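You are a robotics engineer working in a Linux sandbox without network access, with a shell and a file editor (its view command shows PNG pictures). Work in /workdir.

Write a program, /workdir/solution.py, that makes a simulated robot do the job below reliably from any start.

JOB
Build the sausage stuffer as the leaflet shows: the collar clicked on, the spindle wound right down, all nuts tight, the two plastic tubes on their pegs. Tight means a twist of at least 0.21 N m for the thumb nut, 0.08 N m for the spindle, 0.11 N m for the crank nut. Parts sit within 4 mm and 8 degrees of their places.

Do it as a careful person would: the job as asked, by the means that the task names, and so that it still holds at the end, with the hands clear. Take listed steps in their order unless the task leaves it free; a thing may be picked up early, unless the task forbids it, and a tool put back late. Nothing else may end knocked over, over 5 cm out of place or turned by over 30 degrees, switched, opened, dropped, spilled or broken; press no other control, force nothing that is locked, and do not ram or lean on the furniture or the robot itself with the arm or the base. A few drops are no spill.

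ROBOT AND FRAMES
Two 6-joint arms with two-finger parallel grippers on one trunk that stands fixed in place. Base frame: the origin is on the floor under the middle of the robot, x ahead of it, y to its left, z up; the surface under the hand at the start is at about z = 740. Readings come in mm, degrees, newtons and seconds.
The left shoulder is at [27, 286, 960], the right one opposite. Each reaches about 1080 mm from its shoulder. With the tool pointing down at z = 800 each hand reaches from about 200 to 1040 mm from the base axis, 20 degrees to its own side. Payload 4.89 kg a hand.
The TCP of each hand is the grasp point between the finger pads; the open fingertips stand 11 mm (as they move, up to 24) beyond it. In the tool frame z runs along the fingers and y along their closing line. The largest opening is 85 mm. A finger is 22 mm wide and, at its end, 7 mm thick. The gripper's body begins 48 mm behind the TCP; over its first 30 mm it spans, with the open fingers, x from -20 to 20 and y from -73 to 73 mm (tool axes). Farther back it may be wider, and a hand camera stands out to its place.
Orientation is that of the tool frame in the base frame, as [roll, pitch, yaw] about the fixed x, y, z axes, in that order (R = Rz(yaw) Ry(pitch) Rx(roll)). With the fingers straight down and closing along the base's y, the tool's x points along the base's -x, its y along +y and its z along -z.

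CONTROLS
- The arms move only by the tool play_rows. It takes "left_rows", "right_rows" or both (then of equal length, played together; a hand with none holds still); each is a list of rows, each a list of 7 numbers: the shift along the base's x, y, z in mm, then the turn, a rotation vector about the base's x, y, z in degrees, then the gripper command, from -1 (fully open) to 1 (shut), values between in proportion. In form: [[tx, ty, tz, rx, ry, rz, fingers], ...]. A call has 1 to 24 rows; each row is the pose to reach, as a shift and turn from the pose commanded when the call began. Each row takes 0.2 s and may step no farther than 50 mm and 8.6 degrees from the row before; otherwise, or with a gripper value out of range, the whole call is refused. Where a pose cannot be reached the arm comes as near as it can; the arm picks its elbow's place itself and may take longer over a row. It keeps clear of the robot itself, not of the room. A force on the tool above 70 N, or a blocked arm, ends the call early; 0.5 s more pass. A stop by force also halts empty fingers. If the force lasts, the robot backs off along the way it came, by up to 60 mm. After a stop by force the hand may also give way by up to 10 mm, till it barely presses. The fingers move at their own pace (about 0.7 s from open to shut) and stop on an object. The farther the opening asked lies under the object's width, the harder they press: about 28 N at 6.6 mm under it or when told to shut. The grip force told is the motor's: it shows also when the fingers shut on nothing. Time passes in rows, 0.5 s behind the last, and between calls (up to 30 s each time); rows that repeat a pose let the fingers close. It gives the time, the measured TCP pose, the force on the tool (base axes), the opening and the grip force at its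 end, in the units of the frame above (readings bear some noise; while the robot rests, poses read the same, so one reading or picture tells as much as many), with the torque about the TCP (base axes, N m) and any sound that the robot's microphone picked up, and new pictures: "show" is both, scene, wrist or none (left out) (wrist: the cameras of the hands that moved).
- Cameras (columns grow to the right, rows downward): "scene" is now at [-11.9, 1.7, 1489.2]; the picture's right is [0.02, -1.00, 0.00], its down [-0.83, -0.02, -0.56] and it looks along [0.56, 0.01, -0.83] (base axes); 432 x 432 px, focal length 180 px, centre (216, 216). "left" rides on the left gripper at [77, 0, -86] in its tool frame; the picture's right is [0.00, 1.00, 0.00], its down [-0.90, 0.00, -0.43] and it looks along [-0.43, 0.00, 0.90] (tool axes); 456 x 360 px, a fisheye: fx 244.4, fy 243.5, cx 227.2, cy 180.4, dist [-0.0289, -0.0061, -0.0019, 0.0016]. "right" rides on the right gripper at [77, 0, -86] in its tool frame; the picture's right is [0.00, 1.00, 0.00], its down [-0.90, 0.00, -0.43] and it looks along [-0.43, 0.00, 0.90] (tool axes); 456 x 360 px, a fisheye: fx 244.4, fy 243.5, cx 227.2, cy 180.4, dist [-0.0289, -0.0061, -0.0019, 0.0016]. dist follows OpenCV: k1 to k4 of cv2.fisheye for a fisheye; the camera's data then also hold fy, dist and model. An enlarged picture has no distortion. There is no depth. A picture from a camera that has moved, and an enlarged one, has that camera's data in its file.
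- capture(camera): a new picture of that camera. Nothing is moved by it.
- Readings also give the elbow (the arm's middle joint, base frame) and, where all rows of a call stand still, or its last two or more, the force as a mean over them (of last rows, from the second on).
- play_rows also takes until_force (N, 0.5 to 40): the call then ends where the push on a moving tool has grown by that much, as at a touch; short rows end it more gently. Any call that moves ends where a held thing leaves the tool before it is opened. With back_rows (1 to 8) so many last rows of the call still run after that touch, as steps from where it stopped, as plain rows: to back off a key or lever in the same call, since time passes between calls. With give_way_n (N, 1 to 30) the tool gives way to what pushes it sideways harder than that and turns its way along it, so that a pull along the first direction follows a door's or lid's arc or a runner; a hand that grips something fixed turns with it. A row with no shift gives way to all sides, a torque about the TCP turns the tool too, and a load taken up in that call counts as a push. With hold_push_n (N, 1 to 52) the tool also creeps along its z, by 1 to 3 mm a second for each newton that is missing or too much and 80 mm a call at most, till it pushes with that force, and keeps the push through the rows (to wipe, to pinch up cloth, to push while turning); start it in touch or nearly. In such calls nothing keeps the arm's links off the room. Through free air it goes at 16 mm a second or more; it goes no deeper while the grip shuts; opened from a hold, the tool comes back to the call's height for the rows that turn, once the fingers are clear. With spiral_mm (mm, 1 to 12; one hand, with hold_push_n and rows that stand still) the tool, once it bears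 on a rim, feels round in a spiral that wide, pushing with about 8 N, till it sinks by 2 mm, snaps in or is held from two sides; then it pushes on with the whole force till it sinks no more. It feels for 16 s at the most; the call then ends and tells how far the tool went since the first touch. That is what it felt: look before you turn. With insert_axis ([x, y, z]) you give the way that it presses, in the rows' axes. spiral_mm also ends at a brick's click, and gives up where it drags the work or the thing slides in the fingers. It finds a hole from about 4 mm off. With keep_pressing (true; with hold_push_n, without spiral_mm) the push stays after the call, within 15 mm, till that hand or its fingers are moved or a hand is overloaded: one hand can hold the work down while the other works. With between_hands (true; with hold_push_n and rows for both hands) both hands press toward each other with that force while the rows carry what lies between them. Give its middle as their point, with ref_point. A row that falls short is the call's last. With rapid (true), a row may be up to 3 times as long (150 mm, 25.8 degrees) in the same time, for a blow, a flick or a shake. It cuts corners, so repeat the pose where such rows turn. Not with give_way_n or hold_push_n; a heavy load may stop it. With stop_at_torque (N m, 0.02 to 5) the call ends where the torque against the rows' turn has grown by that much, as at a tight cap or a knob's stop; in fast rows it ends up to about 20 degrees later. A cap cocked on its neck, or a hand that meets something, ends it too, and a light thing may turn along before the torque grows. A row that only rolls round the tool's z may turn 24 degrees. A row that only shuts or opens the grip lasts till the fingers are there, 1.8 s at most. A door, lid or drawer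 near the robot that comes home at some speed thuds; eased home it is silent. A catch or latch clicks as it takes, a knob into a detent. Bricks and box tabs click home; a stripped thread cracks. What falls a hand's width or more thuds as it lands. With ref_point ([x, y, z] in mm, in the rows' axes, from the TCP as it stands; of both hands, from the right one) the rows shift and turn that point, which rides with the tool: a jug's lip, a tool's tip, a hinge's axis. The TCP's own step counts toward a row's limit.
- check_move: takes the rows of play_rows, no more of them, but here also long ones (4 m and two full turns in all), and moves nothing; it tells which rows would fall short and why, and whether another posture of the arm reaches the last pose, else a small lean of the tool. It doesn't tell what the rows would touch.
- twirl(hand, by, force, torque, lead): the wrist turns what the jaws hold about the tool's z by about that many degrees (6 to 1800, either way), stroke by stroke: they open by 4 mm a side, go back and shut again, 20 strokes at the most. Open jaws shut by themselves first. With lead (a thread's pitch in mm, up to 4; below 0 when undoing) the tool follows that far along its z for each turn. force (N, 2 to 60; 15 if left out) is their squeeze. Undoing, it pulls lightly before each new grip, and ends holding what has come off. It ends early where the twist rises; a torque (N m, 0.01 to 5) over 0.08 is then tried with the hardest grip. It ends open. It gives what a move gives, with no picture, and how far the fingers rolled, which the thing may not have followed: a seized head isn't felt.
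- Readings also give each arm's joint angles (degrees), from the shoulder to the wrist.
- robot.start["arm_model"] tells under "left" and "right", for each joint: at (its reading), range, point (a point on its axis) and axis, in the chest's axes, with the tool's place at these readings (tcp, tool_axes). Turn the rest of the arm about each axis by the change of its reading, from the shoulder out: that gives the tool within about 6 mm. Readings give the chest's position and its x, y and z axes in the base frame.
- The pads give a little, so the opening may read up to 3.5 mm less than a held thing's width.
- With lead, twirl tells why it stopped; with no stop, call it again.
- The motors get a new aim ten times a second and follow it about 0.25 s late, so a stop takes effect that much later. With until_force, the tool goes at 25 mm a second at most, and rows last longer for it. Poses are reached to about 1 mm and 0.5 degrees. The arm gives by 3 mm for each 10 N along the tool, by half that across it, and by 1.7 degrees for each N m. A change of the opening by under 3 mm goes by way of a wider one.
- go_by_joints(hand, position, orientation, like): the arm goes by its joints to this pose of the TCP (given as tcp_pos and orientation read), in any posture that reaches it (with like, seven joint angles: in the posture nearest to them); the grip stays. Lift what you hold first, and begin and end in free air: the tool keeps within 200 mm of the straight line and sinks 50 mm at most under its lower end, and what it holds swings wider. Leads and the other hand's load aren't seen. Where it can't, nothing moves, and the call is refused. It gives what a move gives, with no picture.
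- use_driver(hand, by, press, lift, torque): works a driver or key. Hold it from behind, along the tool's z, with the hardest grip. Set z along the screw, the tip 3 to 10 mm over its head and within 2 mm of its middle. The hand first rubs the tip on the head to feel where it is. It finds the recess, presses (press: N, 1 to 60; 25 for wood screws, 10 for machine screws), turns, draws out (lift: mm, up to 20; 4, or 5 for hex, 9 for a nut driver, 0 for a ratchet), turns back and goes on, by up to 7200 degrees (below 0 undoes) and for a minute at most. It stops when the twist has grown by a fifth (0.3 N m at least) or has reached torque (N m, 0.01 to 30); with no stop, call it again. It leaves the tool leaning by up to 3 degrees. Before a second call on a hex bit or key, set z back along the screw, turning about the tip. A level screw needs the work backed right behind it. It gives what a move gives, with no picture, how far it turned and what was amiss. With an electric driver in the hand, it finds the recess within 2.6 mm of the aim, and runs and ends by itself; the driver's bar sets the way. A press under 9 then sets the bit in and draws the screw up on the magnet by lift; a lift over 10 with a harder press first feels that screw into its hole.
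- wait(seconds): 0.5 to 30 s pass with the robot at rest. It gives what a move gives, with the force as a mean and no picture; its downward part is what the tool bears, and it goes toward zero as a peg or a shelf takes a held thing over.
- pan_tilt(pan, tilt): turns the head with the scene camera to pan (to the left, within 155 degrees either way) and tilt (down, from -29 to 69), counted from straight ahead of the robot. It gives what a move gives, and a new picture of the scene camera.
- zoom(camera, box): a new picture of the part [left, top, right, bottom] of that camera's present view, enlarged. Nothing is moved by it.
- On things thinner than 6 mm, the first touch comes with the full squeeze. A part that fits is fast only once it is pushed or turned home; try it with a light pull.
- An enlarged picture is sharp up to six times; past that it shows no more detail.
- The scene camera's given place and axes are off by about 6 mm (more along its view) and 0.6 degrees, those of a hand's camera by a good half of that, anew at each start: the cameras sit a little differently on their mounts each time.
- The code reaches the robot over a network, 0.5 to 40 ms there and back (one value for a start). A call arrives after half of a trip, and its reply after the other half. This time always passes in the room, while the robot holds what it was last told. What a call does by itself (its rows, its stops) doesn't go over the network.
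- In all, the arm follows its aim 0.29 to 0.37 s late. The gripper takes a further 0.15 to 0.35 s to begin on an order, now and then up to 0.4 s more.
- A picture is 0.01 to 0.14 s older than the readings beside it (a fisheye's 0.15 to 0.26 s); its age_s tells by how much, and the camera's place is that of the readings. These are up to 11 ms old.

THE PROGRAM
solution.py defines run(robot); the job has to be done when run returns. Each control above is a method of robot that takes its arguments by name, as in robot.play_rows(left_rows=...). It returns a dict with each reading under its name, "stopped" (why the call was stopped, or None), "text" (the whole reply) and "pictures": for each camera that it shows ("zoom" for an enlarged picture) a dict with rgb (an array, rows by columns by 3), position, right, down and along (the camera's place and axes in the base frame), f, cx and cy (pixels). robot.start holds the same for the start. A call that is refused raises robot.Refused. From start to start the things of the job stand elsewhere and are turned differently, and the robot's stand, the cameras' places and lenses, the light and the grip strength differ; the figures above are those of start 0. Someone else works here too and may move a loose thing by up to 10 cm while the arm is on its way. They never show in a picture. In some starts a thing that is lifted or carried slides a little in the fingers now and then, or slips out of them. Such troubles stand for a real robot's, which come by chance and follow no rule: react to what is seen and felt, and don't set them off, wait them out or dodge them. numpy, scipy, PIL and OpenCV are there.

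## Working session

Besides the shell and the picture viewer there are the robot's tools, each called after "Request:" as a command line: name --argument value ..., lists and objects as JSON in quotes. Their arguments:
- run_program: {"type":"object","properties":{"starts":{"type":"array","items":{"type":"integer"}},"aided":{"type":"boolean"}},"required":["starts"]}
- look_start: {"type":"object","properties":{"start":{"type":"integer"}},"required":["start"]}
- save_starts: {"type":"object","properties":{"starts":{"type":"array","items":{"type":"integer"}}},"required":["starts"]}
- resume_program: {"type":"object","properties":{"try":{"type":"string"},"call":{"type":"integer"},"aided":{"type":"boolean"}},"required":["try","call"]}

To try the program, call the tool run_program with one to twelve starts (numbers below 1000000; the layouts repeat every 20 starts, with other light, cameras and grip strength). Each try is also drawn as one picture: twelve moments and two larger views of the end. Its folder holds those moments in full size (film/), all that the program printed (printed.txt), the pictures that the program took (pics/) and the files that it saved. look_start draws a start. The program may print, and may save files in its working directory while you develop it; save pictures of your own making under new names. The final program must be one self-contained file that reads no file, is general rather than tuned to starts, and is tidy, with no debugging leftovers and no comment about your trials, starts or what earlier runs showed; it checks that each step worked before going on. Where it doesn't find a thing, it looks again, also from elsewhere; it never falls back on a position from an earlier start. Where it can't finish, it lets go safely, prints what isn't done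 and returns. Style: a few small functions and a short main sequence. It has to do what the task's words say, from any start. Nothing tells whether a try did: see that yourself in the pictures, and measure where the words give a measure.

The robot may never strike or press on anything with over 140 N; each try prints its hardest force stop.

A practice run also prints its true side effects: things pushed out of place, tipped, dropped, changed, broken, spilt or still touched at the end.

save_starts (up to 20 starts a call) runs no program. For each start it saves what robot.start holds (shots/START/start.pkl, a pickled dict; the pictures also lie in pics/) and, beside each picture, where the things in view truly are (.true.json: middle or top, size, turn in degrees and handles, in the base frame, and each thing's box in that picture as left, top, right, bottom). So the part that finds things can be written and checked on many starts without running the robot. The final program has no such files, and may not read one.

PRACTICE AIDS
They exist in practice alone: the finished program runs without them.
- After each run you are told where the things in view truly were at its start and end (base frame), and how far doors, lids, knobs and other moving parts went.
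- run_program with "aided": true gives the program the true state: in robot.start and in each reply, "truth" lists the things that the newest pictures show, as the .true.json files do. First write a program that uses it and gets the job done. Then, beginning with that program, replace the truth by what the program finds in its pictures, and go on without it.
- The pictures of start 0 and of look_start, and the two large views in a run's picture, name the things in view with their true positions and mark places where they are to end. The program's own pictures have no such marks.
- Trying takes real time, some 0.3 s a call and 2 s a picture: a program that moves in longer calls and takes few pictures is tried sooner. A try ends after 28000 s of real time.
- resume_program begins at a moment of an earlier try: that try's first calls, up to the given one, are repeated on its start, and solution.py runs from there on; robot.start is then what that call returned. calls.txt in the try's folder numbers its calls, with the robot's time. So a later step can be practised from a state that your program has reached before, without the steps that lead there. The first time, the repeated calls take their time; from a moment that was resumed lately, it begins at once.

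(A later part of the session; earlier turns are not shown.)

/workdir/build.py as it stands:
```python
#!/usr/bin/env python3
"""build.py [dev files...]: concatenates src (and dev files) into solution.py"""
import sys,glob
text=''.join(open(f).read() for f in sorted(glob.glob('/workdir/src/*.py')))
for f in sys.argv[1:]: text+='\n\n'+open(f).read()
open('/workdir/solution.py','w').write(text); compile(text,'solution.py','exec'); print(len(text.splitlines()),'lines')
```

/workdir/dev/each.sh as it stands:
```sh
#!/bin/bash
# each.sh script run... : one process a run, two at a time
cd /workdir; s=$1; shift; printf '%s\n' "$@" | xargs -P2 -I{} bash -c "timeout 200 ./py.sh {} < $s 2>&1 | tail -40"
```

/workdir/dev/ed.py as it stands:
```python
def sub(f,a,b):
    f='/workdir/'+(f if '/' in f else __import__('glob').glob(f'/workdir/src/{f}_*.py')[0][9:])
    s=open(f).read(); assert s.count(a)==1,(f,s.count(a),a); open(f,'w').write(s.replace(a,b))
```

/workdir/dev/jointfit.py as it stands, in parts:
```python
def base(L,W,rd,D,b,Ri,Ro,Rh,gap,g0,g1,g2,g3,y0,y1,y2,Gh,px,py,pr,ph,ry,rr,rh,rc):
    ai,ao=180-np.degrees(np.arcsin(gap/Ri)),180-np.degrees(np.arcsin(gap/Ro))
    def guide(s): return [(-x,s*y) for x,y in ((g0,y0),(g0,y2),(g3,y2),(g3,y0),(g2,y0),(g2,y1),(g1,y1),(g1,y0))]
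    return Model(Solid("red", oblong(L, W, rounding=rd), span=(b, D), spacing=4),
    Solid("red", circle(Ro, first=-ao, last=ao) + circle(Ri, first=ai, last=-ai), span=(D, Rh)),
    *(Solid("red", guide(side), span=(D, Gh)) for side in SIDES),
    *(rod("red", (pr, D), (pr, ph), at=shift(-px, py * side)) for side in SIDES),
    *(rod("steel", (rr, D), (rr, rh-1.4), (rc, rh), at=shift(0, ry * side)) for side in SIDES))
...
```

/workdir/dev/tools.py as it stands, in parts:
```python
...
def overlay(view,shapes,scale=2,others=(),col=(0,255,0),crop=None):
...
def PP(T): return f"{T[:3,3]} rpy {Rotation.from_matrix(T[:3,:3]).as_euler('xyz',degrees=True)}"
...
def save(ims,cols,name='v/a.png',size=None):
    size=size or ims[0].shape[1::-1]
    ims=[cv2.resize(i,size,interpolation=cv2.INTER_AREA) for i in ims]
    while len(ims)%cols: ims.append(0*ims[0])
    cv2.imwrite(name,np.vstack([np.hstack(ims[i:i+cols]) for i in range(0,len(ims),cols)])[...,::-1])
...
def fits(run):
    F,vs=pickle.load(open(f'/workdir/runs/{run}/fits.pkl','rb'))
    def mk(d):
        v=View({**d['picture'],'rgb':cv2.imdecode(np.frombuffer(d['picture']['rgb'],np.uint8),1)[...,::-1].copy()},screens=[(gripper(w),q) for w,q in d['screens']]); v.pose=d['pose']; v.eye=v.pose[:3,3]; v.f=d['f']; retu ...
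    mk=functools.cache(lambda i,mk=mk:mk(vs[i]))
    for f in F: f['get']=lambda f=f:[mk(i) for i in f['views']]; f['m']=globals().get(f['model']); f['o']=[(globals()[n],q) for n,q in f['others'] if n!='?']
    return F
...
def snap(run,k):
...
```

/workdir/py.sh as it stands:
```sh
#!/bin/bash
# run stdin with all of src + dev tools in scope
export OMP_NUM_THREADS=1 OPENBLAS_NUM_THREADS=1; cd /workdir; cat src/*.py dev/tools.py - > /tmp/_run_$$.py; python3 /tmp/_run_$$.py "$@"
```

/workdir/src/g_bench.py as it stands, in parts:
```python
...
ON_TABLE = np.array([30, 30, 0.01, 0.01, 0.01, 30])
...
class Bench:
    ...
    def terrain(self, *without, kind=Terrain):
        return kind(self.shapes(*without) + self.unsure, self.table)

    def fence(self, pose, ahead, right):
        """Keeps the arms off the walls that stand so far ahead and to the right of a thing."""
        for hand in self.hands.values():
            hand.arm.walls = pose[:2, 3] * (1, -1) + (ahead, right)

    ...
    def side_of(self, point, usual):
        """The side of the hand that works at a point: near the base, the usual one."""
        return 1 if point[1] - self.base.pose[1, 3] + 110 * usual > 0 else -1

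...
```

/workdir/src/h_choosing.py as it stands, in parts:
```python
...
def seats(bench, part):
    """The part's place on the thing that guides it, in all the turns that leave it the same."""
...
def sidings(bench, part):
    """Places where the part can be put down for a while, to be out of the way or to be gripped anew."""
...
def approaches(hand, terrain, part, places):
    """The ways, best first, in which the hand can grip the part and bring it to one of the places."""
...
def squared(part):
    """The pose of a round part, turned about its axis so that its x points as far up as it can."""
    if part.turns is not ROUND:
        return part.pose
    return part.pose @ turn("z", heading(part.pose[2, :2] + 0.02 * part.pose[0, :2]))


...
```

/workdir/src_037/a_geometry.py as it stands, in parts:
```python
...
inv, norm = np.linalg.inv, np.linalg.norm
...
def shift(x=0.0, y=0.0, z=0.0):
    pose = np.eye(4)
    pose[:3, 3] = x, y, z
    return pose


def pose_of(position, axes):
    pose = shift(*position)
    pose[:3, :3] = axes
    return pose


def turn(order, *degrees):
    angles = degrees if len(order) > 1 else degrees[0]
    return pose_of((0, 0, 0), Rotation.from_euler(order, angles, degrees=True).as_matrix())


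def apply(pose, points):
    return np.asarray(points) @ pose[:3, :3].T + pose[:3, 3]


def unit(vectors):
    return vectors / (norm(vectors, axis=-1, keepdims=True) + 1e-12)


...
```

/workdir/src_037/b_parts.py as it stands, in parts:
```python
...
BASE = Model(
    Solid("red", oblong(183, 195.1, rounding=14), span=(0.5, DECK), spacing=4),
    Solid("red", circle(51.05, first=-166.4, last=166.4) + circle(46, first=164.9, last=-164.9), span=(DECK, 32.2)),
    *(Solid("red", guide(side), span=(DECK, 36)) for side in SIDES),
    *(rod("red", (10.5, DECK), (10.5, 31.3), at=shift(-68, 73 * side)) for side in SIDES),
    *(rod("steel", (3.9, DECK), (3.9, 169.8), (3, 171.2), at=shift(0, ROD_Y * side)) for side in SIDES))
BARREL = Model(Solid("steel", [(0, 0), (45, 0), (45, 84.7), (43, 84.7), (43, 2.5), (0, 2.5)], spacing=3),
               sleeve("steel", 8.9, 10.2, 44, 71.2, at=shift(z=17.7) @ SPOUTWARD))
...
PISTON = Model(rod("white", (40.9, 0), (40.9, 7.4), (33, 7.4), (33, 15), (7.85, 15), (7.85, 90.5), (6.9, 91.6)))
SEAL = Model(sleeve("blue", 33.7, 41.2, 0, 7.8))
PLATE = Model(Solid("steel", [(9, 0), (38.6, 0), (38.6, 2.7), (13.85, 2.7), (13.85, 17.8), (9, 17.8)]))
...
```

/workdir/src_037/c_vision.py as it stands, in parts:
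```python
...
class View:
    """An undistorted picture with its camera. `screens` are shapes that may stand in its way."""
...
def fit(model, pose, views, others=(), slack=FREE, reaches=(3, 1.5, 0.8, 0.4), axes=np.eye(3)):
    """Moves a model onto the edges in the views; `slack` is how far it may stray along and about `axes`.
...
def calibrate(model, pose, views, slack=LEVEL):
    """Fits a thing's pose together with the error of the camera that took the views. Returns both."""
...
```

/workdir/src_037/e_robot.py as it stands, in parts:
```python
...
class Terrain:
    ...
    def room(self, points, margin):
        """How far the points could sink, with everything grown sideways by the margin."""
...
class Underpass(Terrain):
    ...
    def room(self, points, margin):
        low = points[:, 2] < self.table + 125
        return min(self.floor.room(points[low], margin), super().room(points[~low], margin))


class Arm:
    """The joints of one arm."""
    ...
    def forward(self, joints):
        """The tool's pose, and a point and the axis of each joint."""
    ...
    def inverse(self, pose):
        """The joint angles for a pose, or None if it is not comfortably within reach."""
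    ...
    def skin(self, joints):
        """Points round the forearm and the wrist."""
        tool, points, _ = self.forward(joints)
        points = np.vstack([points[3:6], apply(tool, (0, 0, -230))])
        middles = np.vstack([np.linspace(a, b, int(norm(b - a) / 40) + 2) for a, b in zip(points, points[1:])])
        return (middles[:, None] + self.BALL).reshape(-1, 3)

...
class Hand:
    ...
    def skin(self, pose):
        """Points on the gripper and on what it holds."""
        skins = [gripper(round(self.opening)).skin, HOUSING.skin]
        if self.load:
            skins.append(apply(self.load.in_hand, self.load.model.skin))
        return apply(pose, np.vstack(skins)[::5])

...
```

```bash
cd /workdir && ./py.sh <<'EOF'
b=snap('037_start1',6); h=b.hands[1]
F=fits('038_start1')
v=F[44]['get']()[0]; T=v.pose@inv(h.mount)
j=h.arm.inverse(T); _,P,A=h.arm.forward(j)
print('wrist pts in tool',apply(inv(T),P[4:]), A[5]@T[:3,:3])
rod=apply(b.base.pose,[(0,74,171),(0,-74,171)])
Tc=pose_of(np.array([618.2,108.9,786.1]),T[:3,:3]); print('rod top in tool at contact',apply(inv(Tc),rod))
ter=b.terrain(b.parts[6])
B1=Arm.BALL; B2=60*unit(np.array([w for w in itertools.product(range(-2,3),repeat=3) if 2 in np.abs(w)],float))
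for z in (811,786,778,773):
    G=pose_of(np.array([616.3,111.1,z]),T[:3,:3]); j=h.arm.inverse(G); o=[]
    for B in (B1,B2):
        Arm.BALL=B; o.append((round(ter.room(h.arm.skin(j),12)),round(ter.room(h.arm.skin(j),20))))
    print(z,o)
EOF
```

```text
wrist pts in tool [[ 145.46   24.25 -175.87]
 [  78.96  -61.31 -242.1 ]
 [   0.01   -0.03 -142.1 ]] [-0.79  0.61 -0.  ]
rod top in tool at contact [[ -37.47   -1.55 -213.21]
 [-140.05  -32.06 -315.43]]
811 [(50, 3), (9, 3)]
786 [(25, -22), (-16, -22)]
778 [(17, -30), (-24, -30)]
773 [(12, -35), (-29, -35)]
```

```bash
cd /workdir && python3 - <<'EOF'
import sys; sys.path.insert(0,'dev')
from ed import sub
sub('e','''itertools.product((-1, 0, 1), repeat=3) if any(way)], float))''','''itertools.product(range(-2, 3), repeat=3) if 2 in np.abs(way)], float))''')
EOF
cat > dev/t_ball.py <<'EOF'
import os
B2=Arm.BALL; B1=60*unit(np.array([w for w in itertools.product((-1,0,1),repeat=3) if any(w)],float))
for run in sorted(os.listdir('/workdir/runs')):
    if not run.startswith(sys.argv[1]): continue
    out=[]
    for k in (1,2,7,8,9,14,15,17,18):
        try: b=snap(run,k)
        except KeyError: continue
        p=b.parts[k]; b.fence(b.boards[-1].pose,575,430)
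        if p.pose is None: continue
        p.pose=squared(p); h=b.hands[b.side_of(p.pose[:3,3],p.side)]; ter=b.terrain(p); c=[]
        for B in (B1,B2):
            Arm.BALL=B; c.append(next(approaches(h,ter,p,seats(b,p)+sidings(b,p)),(None,np.inf))[1])
        if not abs(c[0]-c[1])<.05: out.append(f'{p.name} {c[0]:.1f}->{c[1]:.1f}')
    print(run,out,flush=True)
EOF
awk 'length>120' src/*.py; time timeout 300 dev/each.sh dev/t_ball.py 032 033
```

```text
032_start501 []
032_start502 []
032_start504 []
032_start505 []
032_start506 []
032_start507 []
032_start511 []
032_start515 []
032_start516 []
032_start517 []
033_start520 []
033_start523 []
033_start528 []
033_start529 []
033_start530 []
033_start532 []
033_start533 []
033_start534 []
033_start538 []
033_start539 []
real	1m53.876s
user	2m41.181s
sys	0m0.425s
```

```bash
cd /workdir && python3 build.py && cp solution.py v/final_a.py && diff <(cat src_037/*.py) <(cat src/*.py); grep -n -i "open(\|pickle\|truth\|debug\|TODO\|log(" solution.py | grep -v "np.log"; grep -n "print(" solution.py; python3 -c "import solution"; rm -rf __pycache__
```

```text
1881 lines
626a627,630
> def overturned(pose):
>     return pose[2, 2] < -0.6
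> 
> 
634c638,639
<     return max((pose @ change for change in part.guises), key=evidence)
---
>     guises = [pose @ change for change in part.guises]
>     return max((guise for guise in guises if part.model is not BARREL or not overturned(guise)), key=evidence)
701c706
<     BALL = 60 * unit(np.array([way for way in itertools.product((-1, 0, 1), repeat=3) if any(way)], float))
---
>     BALL = 60 * unit(np.array([way for way in itertools.product(range(-2, 3), repeat=3) if 2 in np.abs(way)], float))
1021c1026,1027
<                   guises=spun(UPRIGHT, range(0, 360, 4)), detail=Model(BARREL.solids[1]),
---
>                   guises=[guise for way in either_way_up(42.35) for guise in spun(way, range(0, 360, 4))],
>                   detail=Model(BARREL.solids[1]),
1057c1063
<              drop=5, grips=grips(26.6, (0, 0, 13.6), (8, 6, 4)) + leaned(26.6, (0, 0, 6.8))),
---
>              drop=5, grips=grips(26.6, (0, 0, 13.6), (8, 6, 4)) + leaned(26.6, (0, 0, 6.8), 180)),
1100,1103d1105
< def overturned(rest):
<     return rest[2, 2] < -0.6
< 
< 
1330a1333,1335
>     def twist(self, pose):
>         return abs(heading(pose[:3, 0] @ self.pose[:3, :3]))
> 
1494c1499
<     for place in sorted(places, key=lambda place: angle(place.pose[:3, 0], pose[:3, 0])):
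---
>     for place in sorted((place for place in places if place.final), key=lambda place: place.twist(pose)):
1496c1501
<         if place.final and aside < 6 and tilt < 15 and -5 < place.height(pose) < place.entry - 2:
---
>         if aside < 6 and max(tilt, place.twist(pose)) < 15 and -5 < place.height(pose) < place.entry - 2:
1500a1506,1509
> def nearest_seat(bench, part, pose):
>     return min(seats(bench, part), key=lambda seat: seat.twist(pose))
> 
> 
1503c1512
<     seat = min(seats(bench, part), key=lambda place: angle(place.pose[:3, 0], pose[:3, 0]))
---
>     seat = nearest_seat(bench, part, pose)
1737a1747,1750
>     elif place.final and part.model is COLLAR and not click(hand):
>         put(bench, hand, sidings(bench, part))
>         part.pose = part.pose @ either_way_up(COLLAR.middle[2])[1]
>         raise Trouble("it does not click this way up")
1739c1752
<         part.fast = place.final and (part.model is not COLLAR or click(hand))
---
>         part.fast = place.final
1745c1758
<     seat = seats(bench, part)[0]
---
>     seat = nearest_seat(bench, part, part.pose)
1747c1760,1761
<     return aside < 4 and tilt < 8 + part.sag and -3 < seat.height(part.pose) < 4 + part.sag / 4
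---
>     straight = tilt < 8 + part.sag and seat.twist(part.pose) < 15
>     return straight and aside < 4 and -3 < seat.height(part.pose) < 4 + part.sag / 4
1840:            print(f"Trouble with the {part.name}: {trouble}.")
1878:        print(f"Had to stop: {error!r}.")
1881:        print("Not done:", ", ".join(missing))
```

Request:
run_program --starts '[600,602,604,607,608,611,612,614,615,618]'

```text
start 600: the program ran to its end; ended at 1989 s after 850 calls; force stops 0; side effects: none; picture: runs/039_start600/film.png
truly, at the start (base frame, mm): stuffer base middle [439.0, -39.0, 825.0], turned -96.0 degrees; stuffer barrel middle [532.0, 164.0, 790.0], turned -88.0 degrees; steel tube middle [343.0, 129.0, 766.0], turned -88.0 degrees; locking fork middle [453.0, 152.0, 777.0], turned -88.0 degrees; piston middle [541.0, 314.0, 794.0], turned -88.0 degrees; piston seal middle [302.0, 346.0, 757.0], turned -139.0 degrees; seal plate middle [425.0, 296.0, 765.0], turned -78.0 degrees; stuffer bridge middle [530.0, -369.0, 757.0], turned -95.0 degrees; spacer middle [560.0, -200.0, 810.0], turned -90.0 degrees; washer middle [415.0, -200.0, 757.0], turned -90.0 degrees; white tube middle [661.0, -332.0, 752.0], turned -100.0 degrees; spacer middle [560.0, -255.0, 810.0], turned -90.0 degrees; washer middle [415.0, -255.0, 757.0], turned -90.0 degrees; black tube middle [676.0, -355.0, 782.0], turned 170.0 degrees; crank middle [443.0, -352.0, 775.0], turned -117.0 degrees; stem collar middle [294.0, 246.0, 755.0], turned -55.0 degrees
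truly, at the end (base frame, mm): stuffer base middle [439.0, -39.0, 825.0], turned -96.0 degrees; stuffer barrel middle [426.0, -39.0, 798.0], turned -95.0 degrees; steel tube middle [345.0, -32.0, 773.0], turned -95.0 degrees; locking fork middle [381.0, -34.0, 785.0], turned -96.0 degrees; piston middle [439.0, -42.0, 806.0], turned -92.0 degrees; piston seal middle [439.0, -41.0, 772.0], turned -159.0 degrees; seal plate middle [439.0, -42.0, 786.0], turned -85.0 degrees; stuffer bridge middle [439.0, -39.0, 890.0], turned 84.0 degrees; spacer middle [446.0, 34.0, 818.0], turned -165.0 degrees; washer middle [446.0, 34.0, 894.0], turned -95.0 degrees; white tube middle [379.0, 40.0, 798.0], turned -39.0 degrees; spacer middle [431.0, -113.0, 818.0], turned -152.0 degrees; washer middle [431.0, -114.0, 894.0], turned -91.0 degrees; black tube middle [365.0, -105.0, 798.0], turned 149.0 degrees; crank middle [432.0, -66.0, 951.0], turned -105.0 degrees; stem collar middle [439.0, -42.0, 802.0], turned -101.0 degrees
Trouble with the collar: it has been moved.

start 602: the program ran to its end; ended at 1796 s after 854 calls; force stops 0; side effects: none; picture: runs/039_start602/film.png
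truly, at the start (base frame, mm): stuffer base middle [501.0, -27.0, 825.0], turned -89.0 degrees; stuffer barrel middle [584.0, 170.0, 790.0], turned -90.0 degrees; steel tube middle [394.0, 140.0, 766.0], turned -90.0 degrees; locking fork middle [505.0, 160.0, 777.0], turned -90.0 degrees; piston middle [597.0, 320.0, 794.0], turned -90.0 degrees; piston seal middle [323.0, 316.0, 755.0], turned 103.0 degrees; seal plate middle [493.0, 320.0, 765.0], turned -90.0 degrees; stuffer bridge middle [535.0, -270.0, 765.0], turned -90.0 degrees; spacer middle [610.0, -200.0, 810.0], turned -90.0 degrees; washer middle [465.0, -200.0, 757.0], turned -90.0 degrees; white tube middle [582.0, -392.0, 790.0], turned 9.0 degrees; spacer middle [610.0, -255.0, 810.0], turned -90.0 degrees; washer middle [465.0, -255.0, 757.0], turned -90.0 degrees; black tube middle [644.0, -420.0, 790.0], turned -46.0 degrees; crank middle [547.0, -468.0, 765.0], turned -9.0 degrees; stem collar middle [483.0, 247.0, 755.0], turned -50.0 degrees
truly, at the end (base frame, mm): stuffer base middle [501.0, -27.0, 825.0], turned -89.0 degrees; stuffer barrel middle [487.0, -27.0, 798.0], turned -88.0 degrees; steel tube middle [407.0, -29.0, 773.0], turned -88.0 degrees; locking fork middle [443.0, -29.0, 785.0], turned -89.0 degrees; piston middle [499.0, -26.0, 806.0], turned 167.0 degrees; piston seal middle [500.0, -26.0, 772.0], turned 61.0 degrees; seal plate middle [499.0, -26.0, 786.0], turned -79.0 degrees; stuffer bridge middle [501.0, -27.0, 890.0], turned -89.0 degrees; spacer middle [499.0, 47.0, 818.0], turned -157.0 degrees; washer middle [499.0, 47.0, 894.0], turned -82.0 degrees; white tube middle [432.0, 45.0, 798.0], turned -17.0 degrees; spacer middle [503.0, -100.0, 818.0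], turned -115.0 degrees; washer middle [502.0, -100.0, 894.0], turned -83.0 degrees; black tube middle [434.0, -101.0, 798.0], turned -58.0 degrees; crank middle [513.0, -52.0, 951.0], turned -65.0 degrees; stem collar middle [499.0, -26.0, 802.0], turned -39.0 degrees
Trouble with the thumb nut: it has been moved.

start 604: the program ran to its end; ended at 1936 s after 861 calls; force stops 0; side effects: none; picture: runs/039_start604/film.png
truly, at the start (base frame, mm): stuffer base middle [530.0, -130.0, 825.0], turned -90.0 degrees; stuffer barrel middle [584.0, 67.0, 790.0], turned -90.0 degrees; steel tube middle [395.0, 37.0, 766.0], turned -90.0 degrees; locking fork middle [505.0, 57.0, 777.0], turned -90.0 degrees; piston middle [598.0, 217.0, 794.0], turned -90.0 degrees; piston seal middle [358.0, 146.0, 757.0], turned -171.0 degrees; seal plate middle [494.0, 217.0, 765.0], turned -90.0 degrees; stuffer bridge middle [431.0, -351.0, 757.0], turned -91.0 degrees; spacer middle [610.0, -300.0, 810.0], turned -90.0 degrees; washer middle [465.0, -300.0, 757.0], turned -90.0 degrees; white tube middle [610.0, -440.0, 790.0], turned -90.0 degrees; spacer middle [610.0, -355.0, 810.0], turned -90.0 degrees; washer middle [465.0, -355.0, 757.0], turned -90.0 degrees; black tube middle [643.0, -498.0, 790.0], turned 39.0 degrees; crank middle [381.0, -117.0, 763.0], turned 15.0 degrees; stem collar middle [296.0, 34.0, 747.0], turned 83.0 degrees
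truly, at the end (base frame, mm): stuffer base middle [530.0, -130.0, 825.0], turned -90.0 degrees; stuffer barrel middle [517.0, -131.0, 798.0], turned -89.0 degrees; steel tube middle [436.0, -132.0, 773.0], turned -89.0 degrees; locking fork middle [472.0, -131.0, 785.0], turned -90.0 degrees; piston middle [530.0, -132.0, 806.0], turned -89.0 degrees; piston seal middle [530.0, -131.0, 772.0], turned -155.0 degrees; seal plate middle [530.0, -133.0, 786.0], turned -84.0 degrees; stuffer bridge middle [530.0, -130.0, 890.0], turned 90.0 degrees; spacer middle [529.0, -56.0, 818.0], turned -156.0 degrees; washer middle [530.0, -56.0, 894.0], turned 0.0 degrees; white tube middle [462.0, -56.0, 798.0], turned -62.0 degrees; spacer middle [530.0, -204.0, 818.0], turned -21.0 degrees; washer middle [529.0, -205.0, 894.0], turned -112.0 degrees; black tube middle [463.0, -203.0, 798.0], turned 63.0 degrees; crank middle [546.0, -152.0, 951.0], turned -54.0 degrees; stem collar middle [530.0, -132.0, 802.0], turned 24.0 degrees
Trouble with the bridge: it has slipped out of the fingers.
Trouble with the spindle: it has slipped out of the fingers.
Trouble with the black tube: it has slipped out of the fingers.

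start 607: the program ran to its end; ended at 1857 s after 749 calls; force stops 0; side effects: none; picture: runs/039_start607/film.png
truly, at the start (base frame, mm): stuffer base middle [580.0, 20.0, 825.0], turned -90.0 degrees; stuffer barrel middle [634.0, 220.0, 790.0], turned -90.0 degrees; steel tube middle [444.0, 190.0, 766.0], turned -90.0 degrees; locking fork middle [555.0, 210.0, 777.0], turned -90.0 degrees; piston middle [647.0, 370.0, 794.0], turned -90.0 degrees; piston seal middle [397.0, 429.0, 753.0], turned -137.0 degrees; seal plate middle [543.0, 370.0, 765.0], turned -90.0 degrees; stuffer bridge middle [655.0, -416.0, 749.0], turned -178.0 degrees; spacer middle [660.0, -150.0, 810.0], turned -90.0 degrees; washer middle [515.0, -150.0, 757.0], turned -90.0 degrees; white tube middle [602.0, -288.0, 790.0], turned 140.0 degrees; spacer middle [660.0, -205.0, 810.0], turned -90.0 degrees; washer middle [515.0, -205.0, 757.0], turned -90.0 degrees; black tube middle [690.0, -350.0, 790.0], turned 73.0 degrees; crank middle [755.0, -305.0, 763.0], turned 83.0 degrees; stem collar middle [364.0, 291.0, 751.0], turned -129.0 degrees
truly, at the end (base frame, mm): stuffer base middle [580.0, 20.0, 825.0], turned -90.0 degrees; stuffer barrel middle [567.0, 20.0, 798.0], turned -90.0 degrees; steel tube middle [486.0, 20.0, 773.0], turned -90.0 degrees; locking fork middle [522.0, 20.0, 785.0], turned -90.0 degrees; piston middle [579.0, 21.0, 806.0], turned 178.0 degrees; piston seal middle [579.0, 21.0, 772.0], turned 50.0 degrees; seal plate middle [579.0, 21.0, 786.0], turned 24.0 degrees; stuffer bridge middle [580.0, 20.0, 890.0], turned 90.0 degrees; spacer middle [580.0, 94.0, 818.0], turned -68.0 degrees; washer middle [579.0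, 94.0, 894.0], turned -94.0 degrees; white tube middle [513.0, 93.0, 798.0], turned 114.0 degrees; spacer middle [579.0, -54.0, 818.0], turned -134.0 degrees; washer middle [580.0, -54.0, 894.0], turned -57.0 degrees; black tube middle [512.0, -52.0, 798.0], turned 60.0 degrees; crank middle [571.0, -6.0, 951.0], turned -109.0 degrees; stem collar middle [579.0, 21.0, 802.0], turned 165.0 degrees
Trouble with the piston: it has slipped out of the fingers.
Trouble with the seal: it has slipped out of the fingers.
Trouble with the bridge: it has swung in the fingers.

start 608: the program ran to its end; ended at 1765 s after 740 calls; force stops 0; side effects: none; picture: runs/039_start608/film.png
truly, at the start (base frame, mm): stuffer base middle [530.0, 20.0, 825.0], turned -90.0 degrees; stuffer barrel middle [340.0, 12.0, 782.0], turned -44.0 degrees; steel tube middle [392.0, 206.0, 766.0], turned -91.0 degrees; locking fork middle [503.0, 224.0, 777.0], turned -91.0 degrees; piston middle [597.0, 383.0, 794.0], turned -91.0 degrees; piston seal middle [355.0, 367.0, 756.0], turned -170.0 degrees; seal plate middle [493.0, 384.0, 765.0], turned -91.0 degrees; stuffer bridge middle [539.0, -187.0, 765.0], turned -103.0 degrees; spacer middle [610.0, -150.0, 810.0], turned -90.0 degrees; washer middle [465.0, -150.0, 757.0], turned -90.0 degrees; white tube middle [610.0, -290.0, 790.0], turned -90.0 degrees; spacer middle [610.0, -205.0, 810.0], turned -90.0 degrees; washer middle [465.0, -205.0, 757.0], turned -90.0 degrees; black tube middle [654.0, -476.0, 782.0], turned -2.0 degrees; crank middle [305.0, -371.0, 768.0], turned 68.0 degrees; stem collar middle [474.0, 286.0, 755.0], turned 76.0 degrees
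truly, at the end (base frame, mm): stuffer base middle [530.0, 20.0, 825.0], turned -90.0 degrees; stuffer barrel middle [516.0, 19.0, 798.0], turned -90.0 degrees; steel tube middle [436.0, 19.0, 773.0], turned -90.0 degrees; locking fork middle [472.0, 19.0, 785.0], turned -90.0 degrees; piston middle [528.0, 20.0, 806.0], turned -146.0 degrees; piston seal middle [529.0, 20.0, 772.0], turned 172.0 degrees; seal plate middle [528.0, 19.0, 786.0], turned -101.0 degrees; stuffer bridge middle [530.0, 20.0, 890.0], turned -90.0 degrees; spacer middle [530.0, 94.0, 818.0], turned -158.0 degrees; washer middle [530.0, 93.0, 894.0], turned -81.0 degrees; white tube middle [462.0, 92.0, 798.0], turned -90.0 degrees; spacer middle [530.0, -55.0, 818.0], turned -160.0 degrees; washer middle [531.0, -54.0, 894.0], turned -96.0 degrees; black tube middle [463.0, -54.0, 798.0], turned -16.0 degrees; crank middle [544.0, -4.0, 951.0], turned -60.0 degrees; stem collar middle [528.0, 20.0, 802.0], turned 47.0 degrees

start 611: the program ran to its end; ended at 1860 s after 810 calls; force stops 0; side effects: none; picture: runs/039_start611/film.png
truly, at the start (base frame, mm): stuffer base middle [640.0, -184.0, 825.0], turned -83.0 degrees; stuffer barrel middle [724.0, 18.0, 790.0], turned -93.0 degrees; steel tube middle [533.0, -3.0, 766.0], turned -93.0 degrees; locking fork middle [645.0, 12.0, 777.0], turned -93.0 degrees; piston middle [745.0, 167.0, 794.0], turned -93.0 degrees; piston seal middle [477.0, 166.0, 754.0], turned 103.0 degrees; seal plate middle [615.0, 268.0, 754.0], turned -96.0 degrees; stuffer bridge middle [711.0, -442.0, 764.0], turned -89.0 degrees; spacer middle [760.0, -350.0, 810.0], turned -90.0 degrees; washer middle [615.0, -350.0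, 757.0], turned -90.0 degrees; white tube middle [760.0, -490.0, 790.0], turned -90.0 degrees; spacer middle [760.0, -405.0, 810.0], turned -90.0 degrees; washer middle [615.0, -405.0, 757.0], turned -90.0 degrees; black tube middle [861.0, -599.0, 751.0], turned 104.0 degrees; crank middle [524.0, -488.0, 771.0], turned 97.0 degrees; stem collar middle [576.0, 69.0, 755.0], turned 141.0 degrees
truly, at the end (base frame, mm): stuffer base middle [640.0, -184.0, 825.0], turned -83.0 degrees; stuffer barrel middle [627.0, -185.0, 798.0], turned -84.0 degrees; steel tube middle [546.0, -193.0, 773.0], turned -85.0 degrees; locking fork middle [582.0, -191.0, 785.0], turned 97.0 degrees; piston middle [640.0, -183.0, 806.0], turned -160.0 degrees; piston seal middle [640.0, -183.0, 772.0], turned -5.0 degrees; seal plate middle [640.0, -183.0, 786.0], turned 88.0 degrees; stuffer bridge middle [640.0, -184.0, 890.0], turned 97.0 degrees; spacer middle [630.0, -110.0, 818.0], turned 37.0 degrees; washer middle [630.0, -110.0, 894.0], turned -62.0 degrees; white tube middle [563.0, -121.0, 798.0], turned -161.0 degrees; spacer middle [649.0, -257.0, 818.0], turned -61.0 degrees; washer middle [649.0, -257.0, 894.0], turned -79.0 degrees; black tube middle [582.0, -265.0, 798.0], turned -123.0 degrees; crank middle [646.0, -211.0, 951.0], turned -77.0 degrees; stem collar middle [640.0, -183.0, 802.0], turned 176.0 degrees

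start 612: the program ran to its end; ended at 1900 s after 788 calls; force stops 0; side effects: none; picture: runs/039_start612/film.png
truly, at the start (base frame, mm): stuffer base middle [483.0, -77.0, 825.0], turned 84.0 degrees; stuffer barrel middle [621.0, 115.0, 790.0], turned -93.0 degrees; steel tube middle [430.0, 94.0, 766.0], turned -93.0 degrees; locking fork middle [542.0, 109.0, 777.0], turned -93.0 degrees; piston middle [641.0, 264.0, 794.0], turned -93.0 degrees; piston seal middle [373.0, 285.0, 755.0], turned -66.0 degrees; seal plate middle [527.0, 281.0, 765.0], turned -58.0 degrees; stuffer bridge middle [597.0, -294.0, 765.0], turned 93.0 degrees; spacer middle [660.0, -250.0, 810.0], turned -90.0 degrees; washer middle [515.0, -250.0, 757.0], turned -90.0 degrees; white tube middle [767.0, -387.0, 752.0], turned 98.0 degrees; spacer middle [660.0, -305.0, 810.0], turned -90.0 degrees; washer middle [515.0, -305.0, 757.0], turned -90.0 degrees; black tube middle [629.0, -465.0, 790.0], turned 10.0 degrees; crank middle [729.0, -515.0, 763.0], turned -55.0 degrees; stem collar middle [401.0, 196.0, 755.0], turned -82.0 degrees
truly, at the end (base frame, mm): stuffer base middle [483.0, -77.0, 825.0], turned 84.0 degrees; stuffer barrel middle [497.0, -78.0, 798.0], turned 82.0 degrees; steel tube middle [578.0, -89.0, 773.0], turned 79.0 degrees; locking fork middle [541.0, -83.0, 785.0], turned -96.0 degrees; piston middle [485.0, -77.0, 806.0], turned -156.0 degrees; piston seal middle [485.0, -77.0, 772.0], turned -90.0 degrees; seal plate middle [485.0, -77.0, 786.0], turned -91.0 degrees; stuffer bridge middle [483.0, -76.0, 890.0], turned -96.0 degrees; spacer middle [475.0, -150.0, 818.0], turned -45.0 degrees; washer middle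 [475.0, -150.0, 894.0], turned -78.0 degrees; white tube middle [543.0, -157.0, 798.0], turned 122.0 degrees; spacer middle [491.0, -3.0, 818.0], turned -30.0 degrees; washer middle [492.0, -4.0, 894.0], turned -89.0 degrees; black tube middle [558.0, -11.0, 798.0], turned -114.0 degrees; crank middle [477.0, -50.0, 951.0], turned 102.0 degrees; stem collar middle [485.0, -77.0, 802.0], turned -89.0 degrees
Trouble with the steel tube: it has slipped out of the fingers.

start 614: the program ran to its end; ended at 866 s after 461 calls; force stops 0; side effects: none; picture: runs/039_start614/film.png
truly, at the start (base frame, mm): stuffer base middle [566.0, -163.0, 825.0], turned -92.0 degrees; stuffer barrel middle [634.0, 20.0, 790.0], turned -90.0 degrees; steel tube middle [444.0, -10.0, 766.0], turned -90.0 degrees; locking fork middle [555.0, 10.0, 777.0], turned -90.0 degrees; piston middle [647.0, 170.0, 794.0], turned -90.0 degrees; piston seal middle [373.0, 228.0, 753.0], turned -50.0 degrees; seal plate middle [502.0, 200.0, 765.0], turned -10.0 degrees; stuffer bridge middle [564.0, -378.0, 765.0], turned 120.0 degrees; spacer middle [660.0, -350.0, 810.0], turned -90.0 degrees; washer middle [515.0, -350.0, 757.0], turned -90.0 degrees; white tube middle [670.0, -527.0, 790.0], turned -104.0 degrees; spacer middle [660.0, -405.0, 810.0], turned -90.0 degrees; washer middle [515.0, -405.0, 757.0], turned -90.0 degrees; black tube middle [703.0, -613.0, 782.0], turned 76.0 degrees; crank middle [517.0, -592.0, 759.0], turned 10.0 degrees; stem collar middle [523.0, 58.0, 755.0], turned 28.0 degrees
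truly, at the end (base frame, mm): stuffer base middle [566.0, -163.0, 825.0], turned -92.0 degrees; stuffer barrel middle [552.0, -163.0, 798.0], turned -90.0 degrees; steel tube middle [471.0, -163.0, 773.0], turned -91.0 degrees; locking fork middle [508.0, -162.0, 785.0], turned -92.0 degrees; piston middle [563.0, -163.0, 806.0], turned -146.0 degrees; piston seal middle [564.0, -162.0, 772.0], turned -86.0 degrees; seal plate middle [562.0, -163.0, 786.0], turned -83.0 degrees; stuffer bridge middle [564.0, -378.0, 765.0], turned 120.0 degrees; spacer middle [660.0, -350.0, 810.0], turned -90.0 degrees; washer middle [515.0, -350.0, 757.0], turned -90.0 degrees; white tube middle [670.0, -527.0, 790.0], turned -104.0 degrees; spacer middle [660.0, -405.0, 810.0], turned -90.0 degrees; washer middle [515.0, -405.0, 757.0], turned -90.0 degrees; black tube middle [703.0, -613.0, 782.0], turned 76.0 degrees; crank middle [517.0, -592.0, 759.0], turned 10.0 degrees; stem collar middle [523.0, 58.0, 755.0], turned 28.0 degrees
Trouble with the seal plate: there is no room to grip it.
Trouble with the seal plate: there is no room to grip it.
Trouble with the seal plate: there is no room to grip it.
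Trouble with the seal plate: there is no room to grip it.
Trouble with the seal plate: there is no room to grip it.
Trouble with the seal plate: there is no room to grip it.
Trouble with the seal plate: there is no room to grip it.
Trouble with the seal plate: there is no room to grip it.
Trouble with the seal plate: there is no room to grip it.
Trouble with the seal plate: there is no room to grip it.
Trouble with the seal plate: there is no room to grip it.
Trouble with the seal plate: there is no room to grip it.
Trouble with the seal plate: there is no room to grip it.
Trouble with the seal plate: there is no room to grip it.
Trouble with the seal plate: there is no room to grip it.
Trouble with the seal plate: there is no room to grip it.
Trouble with the seal plate: there is no room to grip it.
Trouble with the seal plate: there is no room to grip it.
Trouble with the seal plate: there is no room to grip it.
Not done: seal plate, collar, spacer, spacer, bridge, washer, washer, thumb nut, thumb nut, spindle, crank, crank nut, white tube, black tube

start 615: the program ran to its end; ended at 1747 s after 731 calls; force stops 0; side effects: none; picture: runs/039_start615/film.png
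truly, at the start (base frame, mm): stuffer base middle [568.0, -139.0, 825.0], turned -91.0 degrees; stuffer barrel middle [634.0, 70.0, 790.0], turned -90.0 degrees; steel tube middle [444.0, 40.0, 766.0], turned -90.0 degrees; locking fork middle [555.0, 60.0, 777.0], turned -90.0 degrees; piston middle [647.0, 220.0, 794.0], turned -90.0 degrees; piston seal middle [379.0, 203.0, 754.0], turned -120.0 degrees; seal plate middle [463.0, 317.0, 753.0], turned 96.0 degrees; stuffer bridge middle [516.0, -584.0, 749.0], turned 7.0 degrees; spacer middle [660.0, -300.0, 810.0], turned -90.0 degrees; washer middle [515.0, -300.0, 757.0], turned -90.0 degrees; white tube middle [668.0, -413.0, 790.0], turned -155.0 degrees; spacer middle [660.0, -355.0, 810.0], turned -90.0 degrees; washer middle [515.0, -355.0, 757.0], turned -90.0 degrees; black tube middle [660.0, -510.0, 790.0], turned -90.0 degrees; crank middle [392.0, -309.0, 771.0], turned 179.0 degrees; stem collar middle [426.0, 91.0, 755.0], turned 116.0 degrees
truly, at the end (base frame, mm): stuffer base middle [568.0, -139.0, 825.0], turned -91.0 degrees; stuffer barrel middle [556.0, -139.0, 798.0], turned -90.0 degrees; steel tube middle [475.0, -139.0, 773.0], turned -91.0 degrees; locking fork middle [511.0, -139.0, 785.0], turned -91.0 degrees; piston middle [569.0, -139.0, 806.0], turned -166.0 degrees; piston seal middle [569.0, -139.0, 772.0], turned 133.0 degrees; seal plate middle [569.0, -139.0, 786.0], turned -39.0 degrees; stuffer bridge middle [568.0, -139.0, 890.0], turned 89.0 degrees; spacer middle [570.0, -65.0, 818.0], turned -172.0 degrees; washer middle [570.0, -65.0, 894.0], turned -83.0 degrees; white tube middle [503.0, -65.0, 798.0], turned 171.0 degrees; spacer middle [567.0, -213.0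, 818.0], turned 28.0 degrees; washer middle [567.0, -213.0, 894.0], turned -114.0 degrees; black tube middle [500.0, -210.0, 798.0], turned -161.0 degrees; crank middle [578.0, -165.0, 951.0], turned -70.0 degrees; stem collar middle [569.0, -139.0, 802.0], turned 113.0 degrees

start 618: the program ran to its end; ended at 1948 s after 838 calls; force stops 0; side effects: none; picture: runs/039_start618/film.png
truly, at the start (base frame, mm): stuffer base middle [670.0, -137.0, 825.0], turned -89.0 degrees; stuffer barrel middle [718.0, 67.0, 790.0], turned -91.0 degrees; steel tube middle [528.0, 40.0, 766.0], turned -91.0 degrees; locking fork middle [639.0, 58.0, 777.0], turned -91.0 degrees; piston middle [734.0, 216.0, 794.0], turned -91.0 degrees; piston seal middle [491.0, 244.0, 756.0], turned 16.0 degrees; seal plate middle [628.0, 296.0, 755.0], turned -12.0 degrees; stuffer bridge middle [676.0, -369.0, 765.0], turned -89.0 degrees; spacer middle [749.0, -298.0, 810.0], turned -89.0 degrees; washer middle [604.0, -301.0, 757.0], turned -89.0 degrees; white tube middle [753.0, -403.0, 790.0], turned -164.0 degrees; spacer middle [750.0, -353.0, 810.0], turned -89.0 degrees; washer middle [605.0, -356.0, 757.0], turned -89.0 degrees; black tube middle [762.0, -609.0, 751.0], turned 22.0 degrees; crank middle [601.0, -399.0, 760.0], turned -20.0 degrees; stem collar middle [510.0, 145.0, 755.0], turned 63.0 degrees
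truly, at the end (base frame, mm): stuffer base middle [670.0, -137.0, 825.0], turned -89.0 degrees; stuffer barrel middle [657.0, -137.0, 798.0], turned -88.0 degrees; steel tube middle [576.0, -139.0, 773.0], turned -88.0 degrees; locking fork middle [612.0, -138.0, 785.0], turned -89.0 degrees; piston middle [669.0, -137.0, 806.0], turned 149.0 degrees; piston seal middle [669.0, -137.0, 772.0], turned -15.0 degrees; seal plate middle [669.0, -137.0, 786.0], turned -40.0 degrees; stuffer bridge middle [670.0, -137.0, 890.0], turned 90.0 degrees; spacer middle [669.0, -64.0, 818.0], turned -38.0 degrees; washer middle [670.0, -63.0, 894.0], turned -92.0 degrees; white tube middle [602.0, -65.0, 798.0], turned -122.0 degrees; spacer middle [670.0, -211.0, 818.0], turned -23.0 degrees; washer middle [671.0, -211.0, 894.0], turned -92.0 degrees; black tube middle [603.0, -212.0, 798.0], turned 152.0 degrees; crank middle [687.0, -159.0, 951.0], turned -52.0 degrees; stem collar middle [669.0, -137.0, 802.0], turned -26.0 degrees
Trouble with the seal plate: it has been moved.
Trouble with the seal plate: there is no room to grip it.
Trouble with the thumb nut: it has slipped out of the fingers.
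Trouble with the black tube: the base has been moved.
```

```bash
cd /workdir; ls runs/039_start614 runs/039_start614/pics | head -20; ls runs/039_start614/pics | wc -l; sed -n '205,250p' runs/039_start614/calls.txt | cut -c1-150; for f in runs/03[0-7]*/log.txt; do grep -h "done seal plate" $f; done | cut -c13-70 | sort | awk '{printf "%s; ",$0}' | sed 's/done seal plate//g; s/ [0-9]*s cpu [0-9]*//g'
```

```text
runs/039_start614:
calls.txt
film
film.png
pics
printed.txt
solution.py

runs/039_start614/pics:
000_left.json
000_left.png
000_right.json
000_right.png
000_scene.json
000_scene.png
006_scene.json
006_scene.png
007_zoom.json
007_zoom.png
008_scene.json
202
205 357.6 s play_rows
206 357.6 s check_move
207 362.3 s play_rows
208 362.3 s zoom
209 362.4 s check_move
210 367.5 s play_rows
211 367.5 s zoom
212 368.6 s check_move
213 373.9 s play_rows
214 373.9 s zoom
215 374.0 s check_move
216 378.2 s play_rows
217 378.2 s zoom
218 378.9 s check_move
219 381.5 s play_rows
220 381.5 s zoom
221 384.3 s play_rows
222 386.0 s play_rows
223 387.5 s play_rows
224 387.7 s check_move
225 392.4 s play_rows
226 392.4 s zoom
227 392.5 s zoom
228 399.1 s play_rows
229 399.9 s play_rows
230 400.8 s play_rows
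231 402.8 s play_rows
232 414.1 s play_rows
233 415.6 s play_rows
234 416.9 s play_rows
235 416.9 s check_move
236 422.2 s play_rows
237 422.2 s zoom
238 422.3 s check_move
239 427.4 s play_rows
240 427.4 s zoom
241 429.2 s check_move
242 434.6 s play_rows
243 435.9 s play_rows
244 440.1 s play_rows
245 441.2 s play_rows
246 441.3 s check_move
247 446.8 s play_rows
248 447.6 s play_rows
249 447.6 s zoom
250 447.7 s check_move
 [ 0.2 -0.   0.8] tilt 0.5;  [ 0.2 -0.7  0.4] tilt 0.5;  [ 0.2 -0.8  2.6] tilt 1.1;  [ 0.2 -0.9  1.2] tilt 0.4;  [ 0.3 -0.5  0.6] tilt 0.5;  [ 0.4 -0.2  0.6] tilt 0.7;  [ 0.5 -1.4  0.3] tilt 0.5;  [ 0.6 -0.1  0.6] tilt 0.9;  [ 0.7  0.6 -0.6] tilt 0.2;  [ 0.8 -0.9  1.3] tilt 0.5;  [ 0.9 -0.5 -0.4] tilt 0.3;  [ 1.1  0.2 -0.1] tilt 0.6;  [ 1.3 -0.9  0.5] tilt 0.4;  [ 1.4 -0.1  1.4] tilt 0.6;  [ 2.1  0.5 -0.4] tilt 1.1;  [-0.   0.6  2.2] tilt 1.5;  [-0.  -0.5  1.2] tilt 0.1;  [-0.1  0.4  1.9] tilt 0.3;  [-0.1 -0.5  0.1] tilt 0.5;  [-0.1 -0.6  2.9] tilt 1.1;  [-0.2 -0.2  1.6] tilt 0.7;  [-0.2 -0.8  1. ] tilt 0.5;  [-0.3 -0.4  1.1] tilt 0.6;  [-0.3 -0.6  1.2] tilt 1.1;  [-0.3 -0.7 -0.2] tilt 0.4;  [-0.3 -0.9  1.5] tilt 2.0;  [-0.4  0.9  1.2] tilt 0.5;  [-0.4 -0.2  1.5] tilt 1.2;  [-0.7  0.1  2. ] tilt 0.3;  [-0.9 -1.   2. ] tilt 0.7;  [-1.  -0.4  0.8] tilt 0.3;  [-1.1 -0.1  1.2] tilt 0.4;  [-1.1 -0.3  1.9] tilt 1.3;  [-1.4 -0.2  1.1] tilt 0.9;  [-1.5 -0.  -0.1] tilt 0.6;  [0.  0.1 2.2] tilt 0.7;  [0.1 0.5 3.1] tilt 1.4;  [0.1 0.7 0.7] tilt 0.6;  [0.1 1.1 1.5] tilt 0.3;  [0.1 1.3 0.5] tilt 0.5;  [0.7 0.8 0.8] tilt 1.3;  [0.8 0.2 3.2] tilt 1.4;  [1.1 0.5 0.6] tilt 0.2; 
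```

```bash
cd /workdir && ls runs/039_start614/pics | grep zoom.png | tr '\n' ' ' | sed 's/_zoom.png//g'; cat runs/039_start614/pics/237_zoom.json; sed -n '/^class View/,/def project/p' src/c_vision.py; ./py.sh <<'EOF'
import json
from PIL import Image
R='/workdir/runs/039_start614/pics/'
ids=sorted(int(f[-12:-9]) for f in glob.glob(R+'*_zoom.png'))
def V(k,err=np.zeros(7)):
    d=json.load(open(R+f'{k:03d}_zoom.json')); d={a:np.array(b) if isinstance(b,list) else b for a,b in d.items()}
    return View({**d,'rgb':np.array(Image.open(R+f'{k:03d}_zoom.png').convert('RGB'))},err)
base,err=calibrate(BASE,shift(566,-163,740)@turn('z',-2),[V(k) for k in ids[2:7]]); print(PP(base),err)
ims=[]
others=[(BASE,base),(BARREL,base@shift(z=16)),(PISTON,shift(563,-163,base[2,3]+20)),(SEAL,shift(564,-162,base[2,3]+27.4))]
for k in (226,):
    p,s=fit(PISTON,others[2][1],[V(k,err)],others[:2],ON_TABLE*(1,1,1,1,1,.01)); print('piston',PP(p),s)
later=[k for k in ids if k>=237]
for a,b in list(zip(later[::2],later[1::2]))[:6]:
    vs=[V(a,err),V(b,err)]
    for h in (0,4,8):
        p,s=fit(PLATE,shift(563,-163,base[2,3]+37+h),vs,others); print(a,h,PP(p),round(s,2))
        if h!=4 and len(ims)<8: ims+=[cv2.resize(overlay(v,[(PLATE,p)],others=others),(380,380),interpolation=cv2.INTER_AREA) for v in vs]
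save(ims,4,'v/a.png')
EOF
```

```text
007 009 014 017 021 024 028 031 035 038 045 049 052 056 059 063 067 070 077 080 084 091 092 106 109 113 116 120 126 127 141 145 148 151 155 161 162 175 178 181 184 188 194 195 208 211 214 217 221 227 228 238 241 244 248 251 257 258 270 273 283 286 296 299 309 312 321 325 334 337 347 350 360 363 372 375 385 388 398 401 410 413 423 426 435 439 448 451 461 464 473 476 486 489 498 501 class View:
    """An undistorted picture with its camera. `screens` are shapes that may stand in its way."""

    def __init__(self, picture, error=np.zeros(7), screens=()):
        self.picture, self.rgb, self.screens = picture, picture["rgb"], list(screens)
        self.centre = np.array([picture["cx"], picture["cy"]]) - 0.25
        self.correct(error)
        smooth = cv2.GaussianBlur(np.log(self.rgb.astype(np.float32) + 50), (0, 0), 0.8)
        self.slopes = [cv2.Sobel(smooth, cv2.CV_32F, *order, scale=1 / 8) for order in ((1, 0), (0, 1))]

    def correct(self, error):
        """Allows for the camera's error: a shift, a turn and a change of focal length in percent."""
        self.pose = camera_pose(self.picture) @ nudged(np.eye(4), error[:6])
        self.eye, self.f = self.pose[:3, 3], self.picture["f"] * (1 + error[6] / 100)

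    def project(self, points):
[ 567.41 -163.86  738.51] rpy [-0.   -0.   -1.75] [ 2.6  -2.79  3.06 -0.09  0.39  0.03  0.01]cat: runs/039_start614/pics/237_zoom.json: No such file or directory
Traceback (most recent call last):
  File "/tmp/_run_5342.py", line 2018, in <module>
    p,s=fit(PISTON,others[2][1],[V(k,err)],others[:2],ON_TABLE*(1,1,1,1,1,.01)); print('piston',PP(p),s)
                                 ~^^^^^^^
  File "/tmp/_run_5342.py", line 2012, in V
    d=json.load(open(R+f'{k:03d}_zoom.json')); d={a:np.array(b) if isinstance(b,list) else b for a,b in d.items()}
                ~~~~^^^^^^^^^^^^^^^^^^^^^^^^
FileNotFoundError: [Errno 2] No such file or directory: '/workdir/runs/039_start614/pics/226_zoom.json'
```

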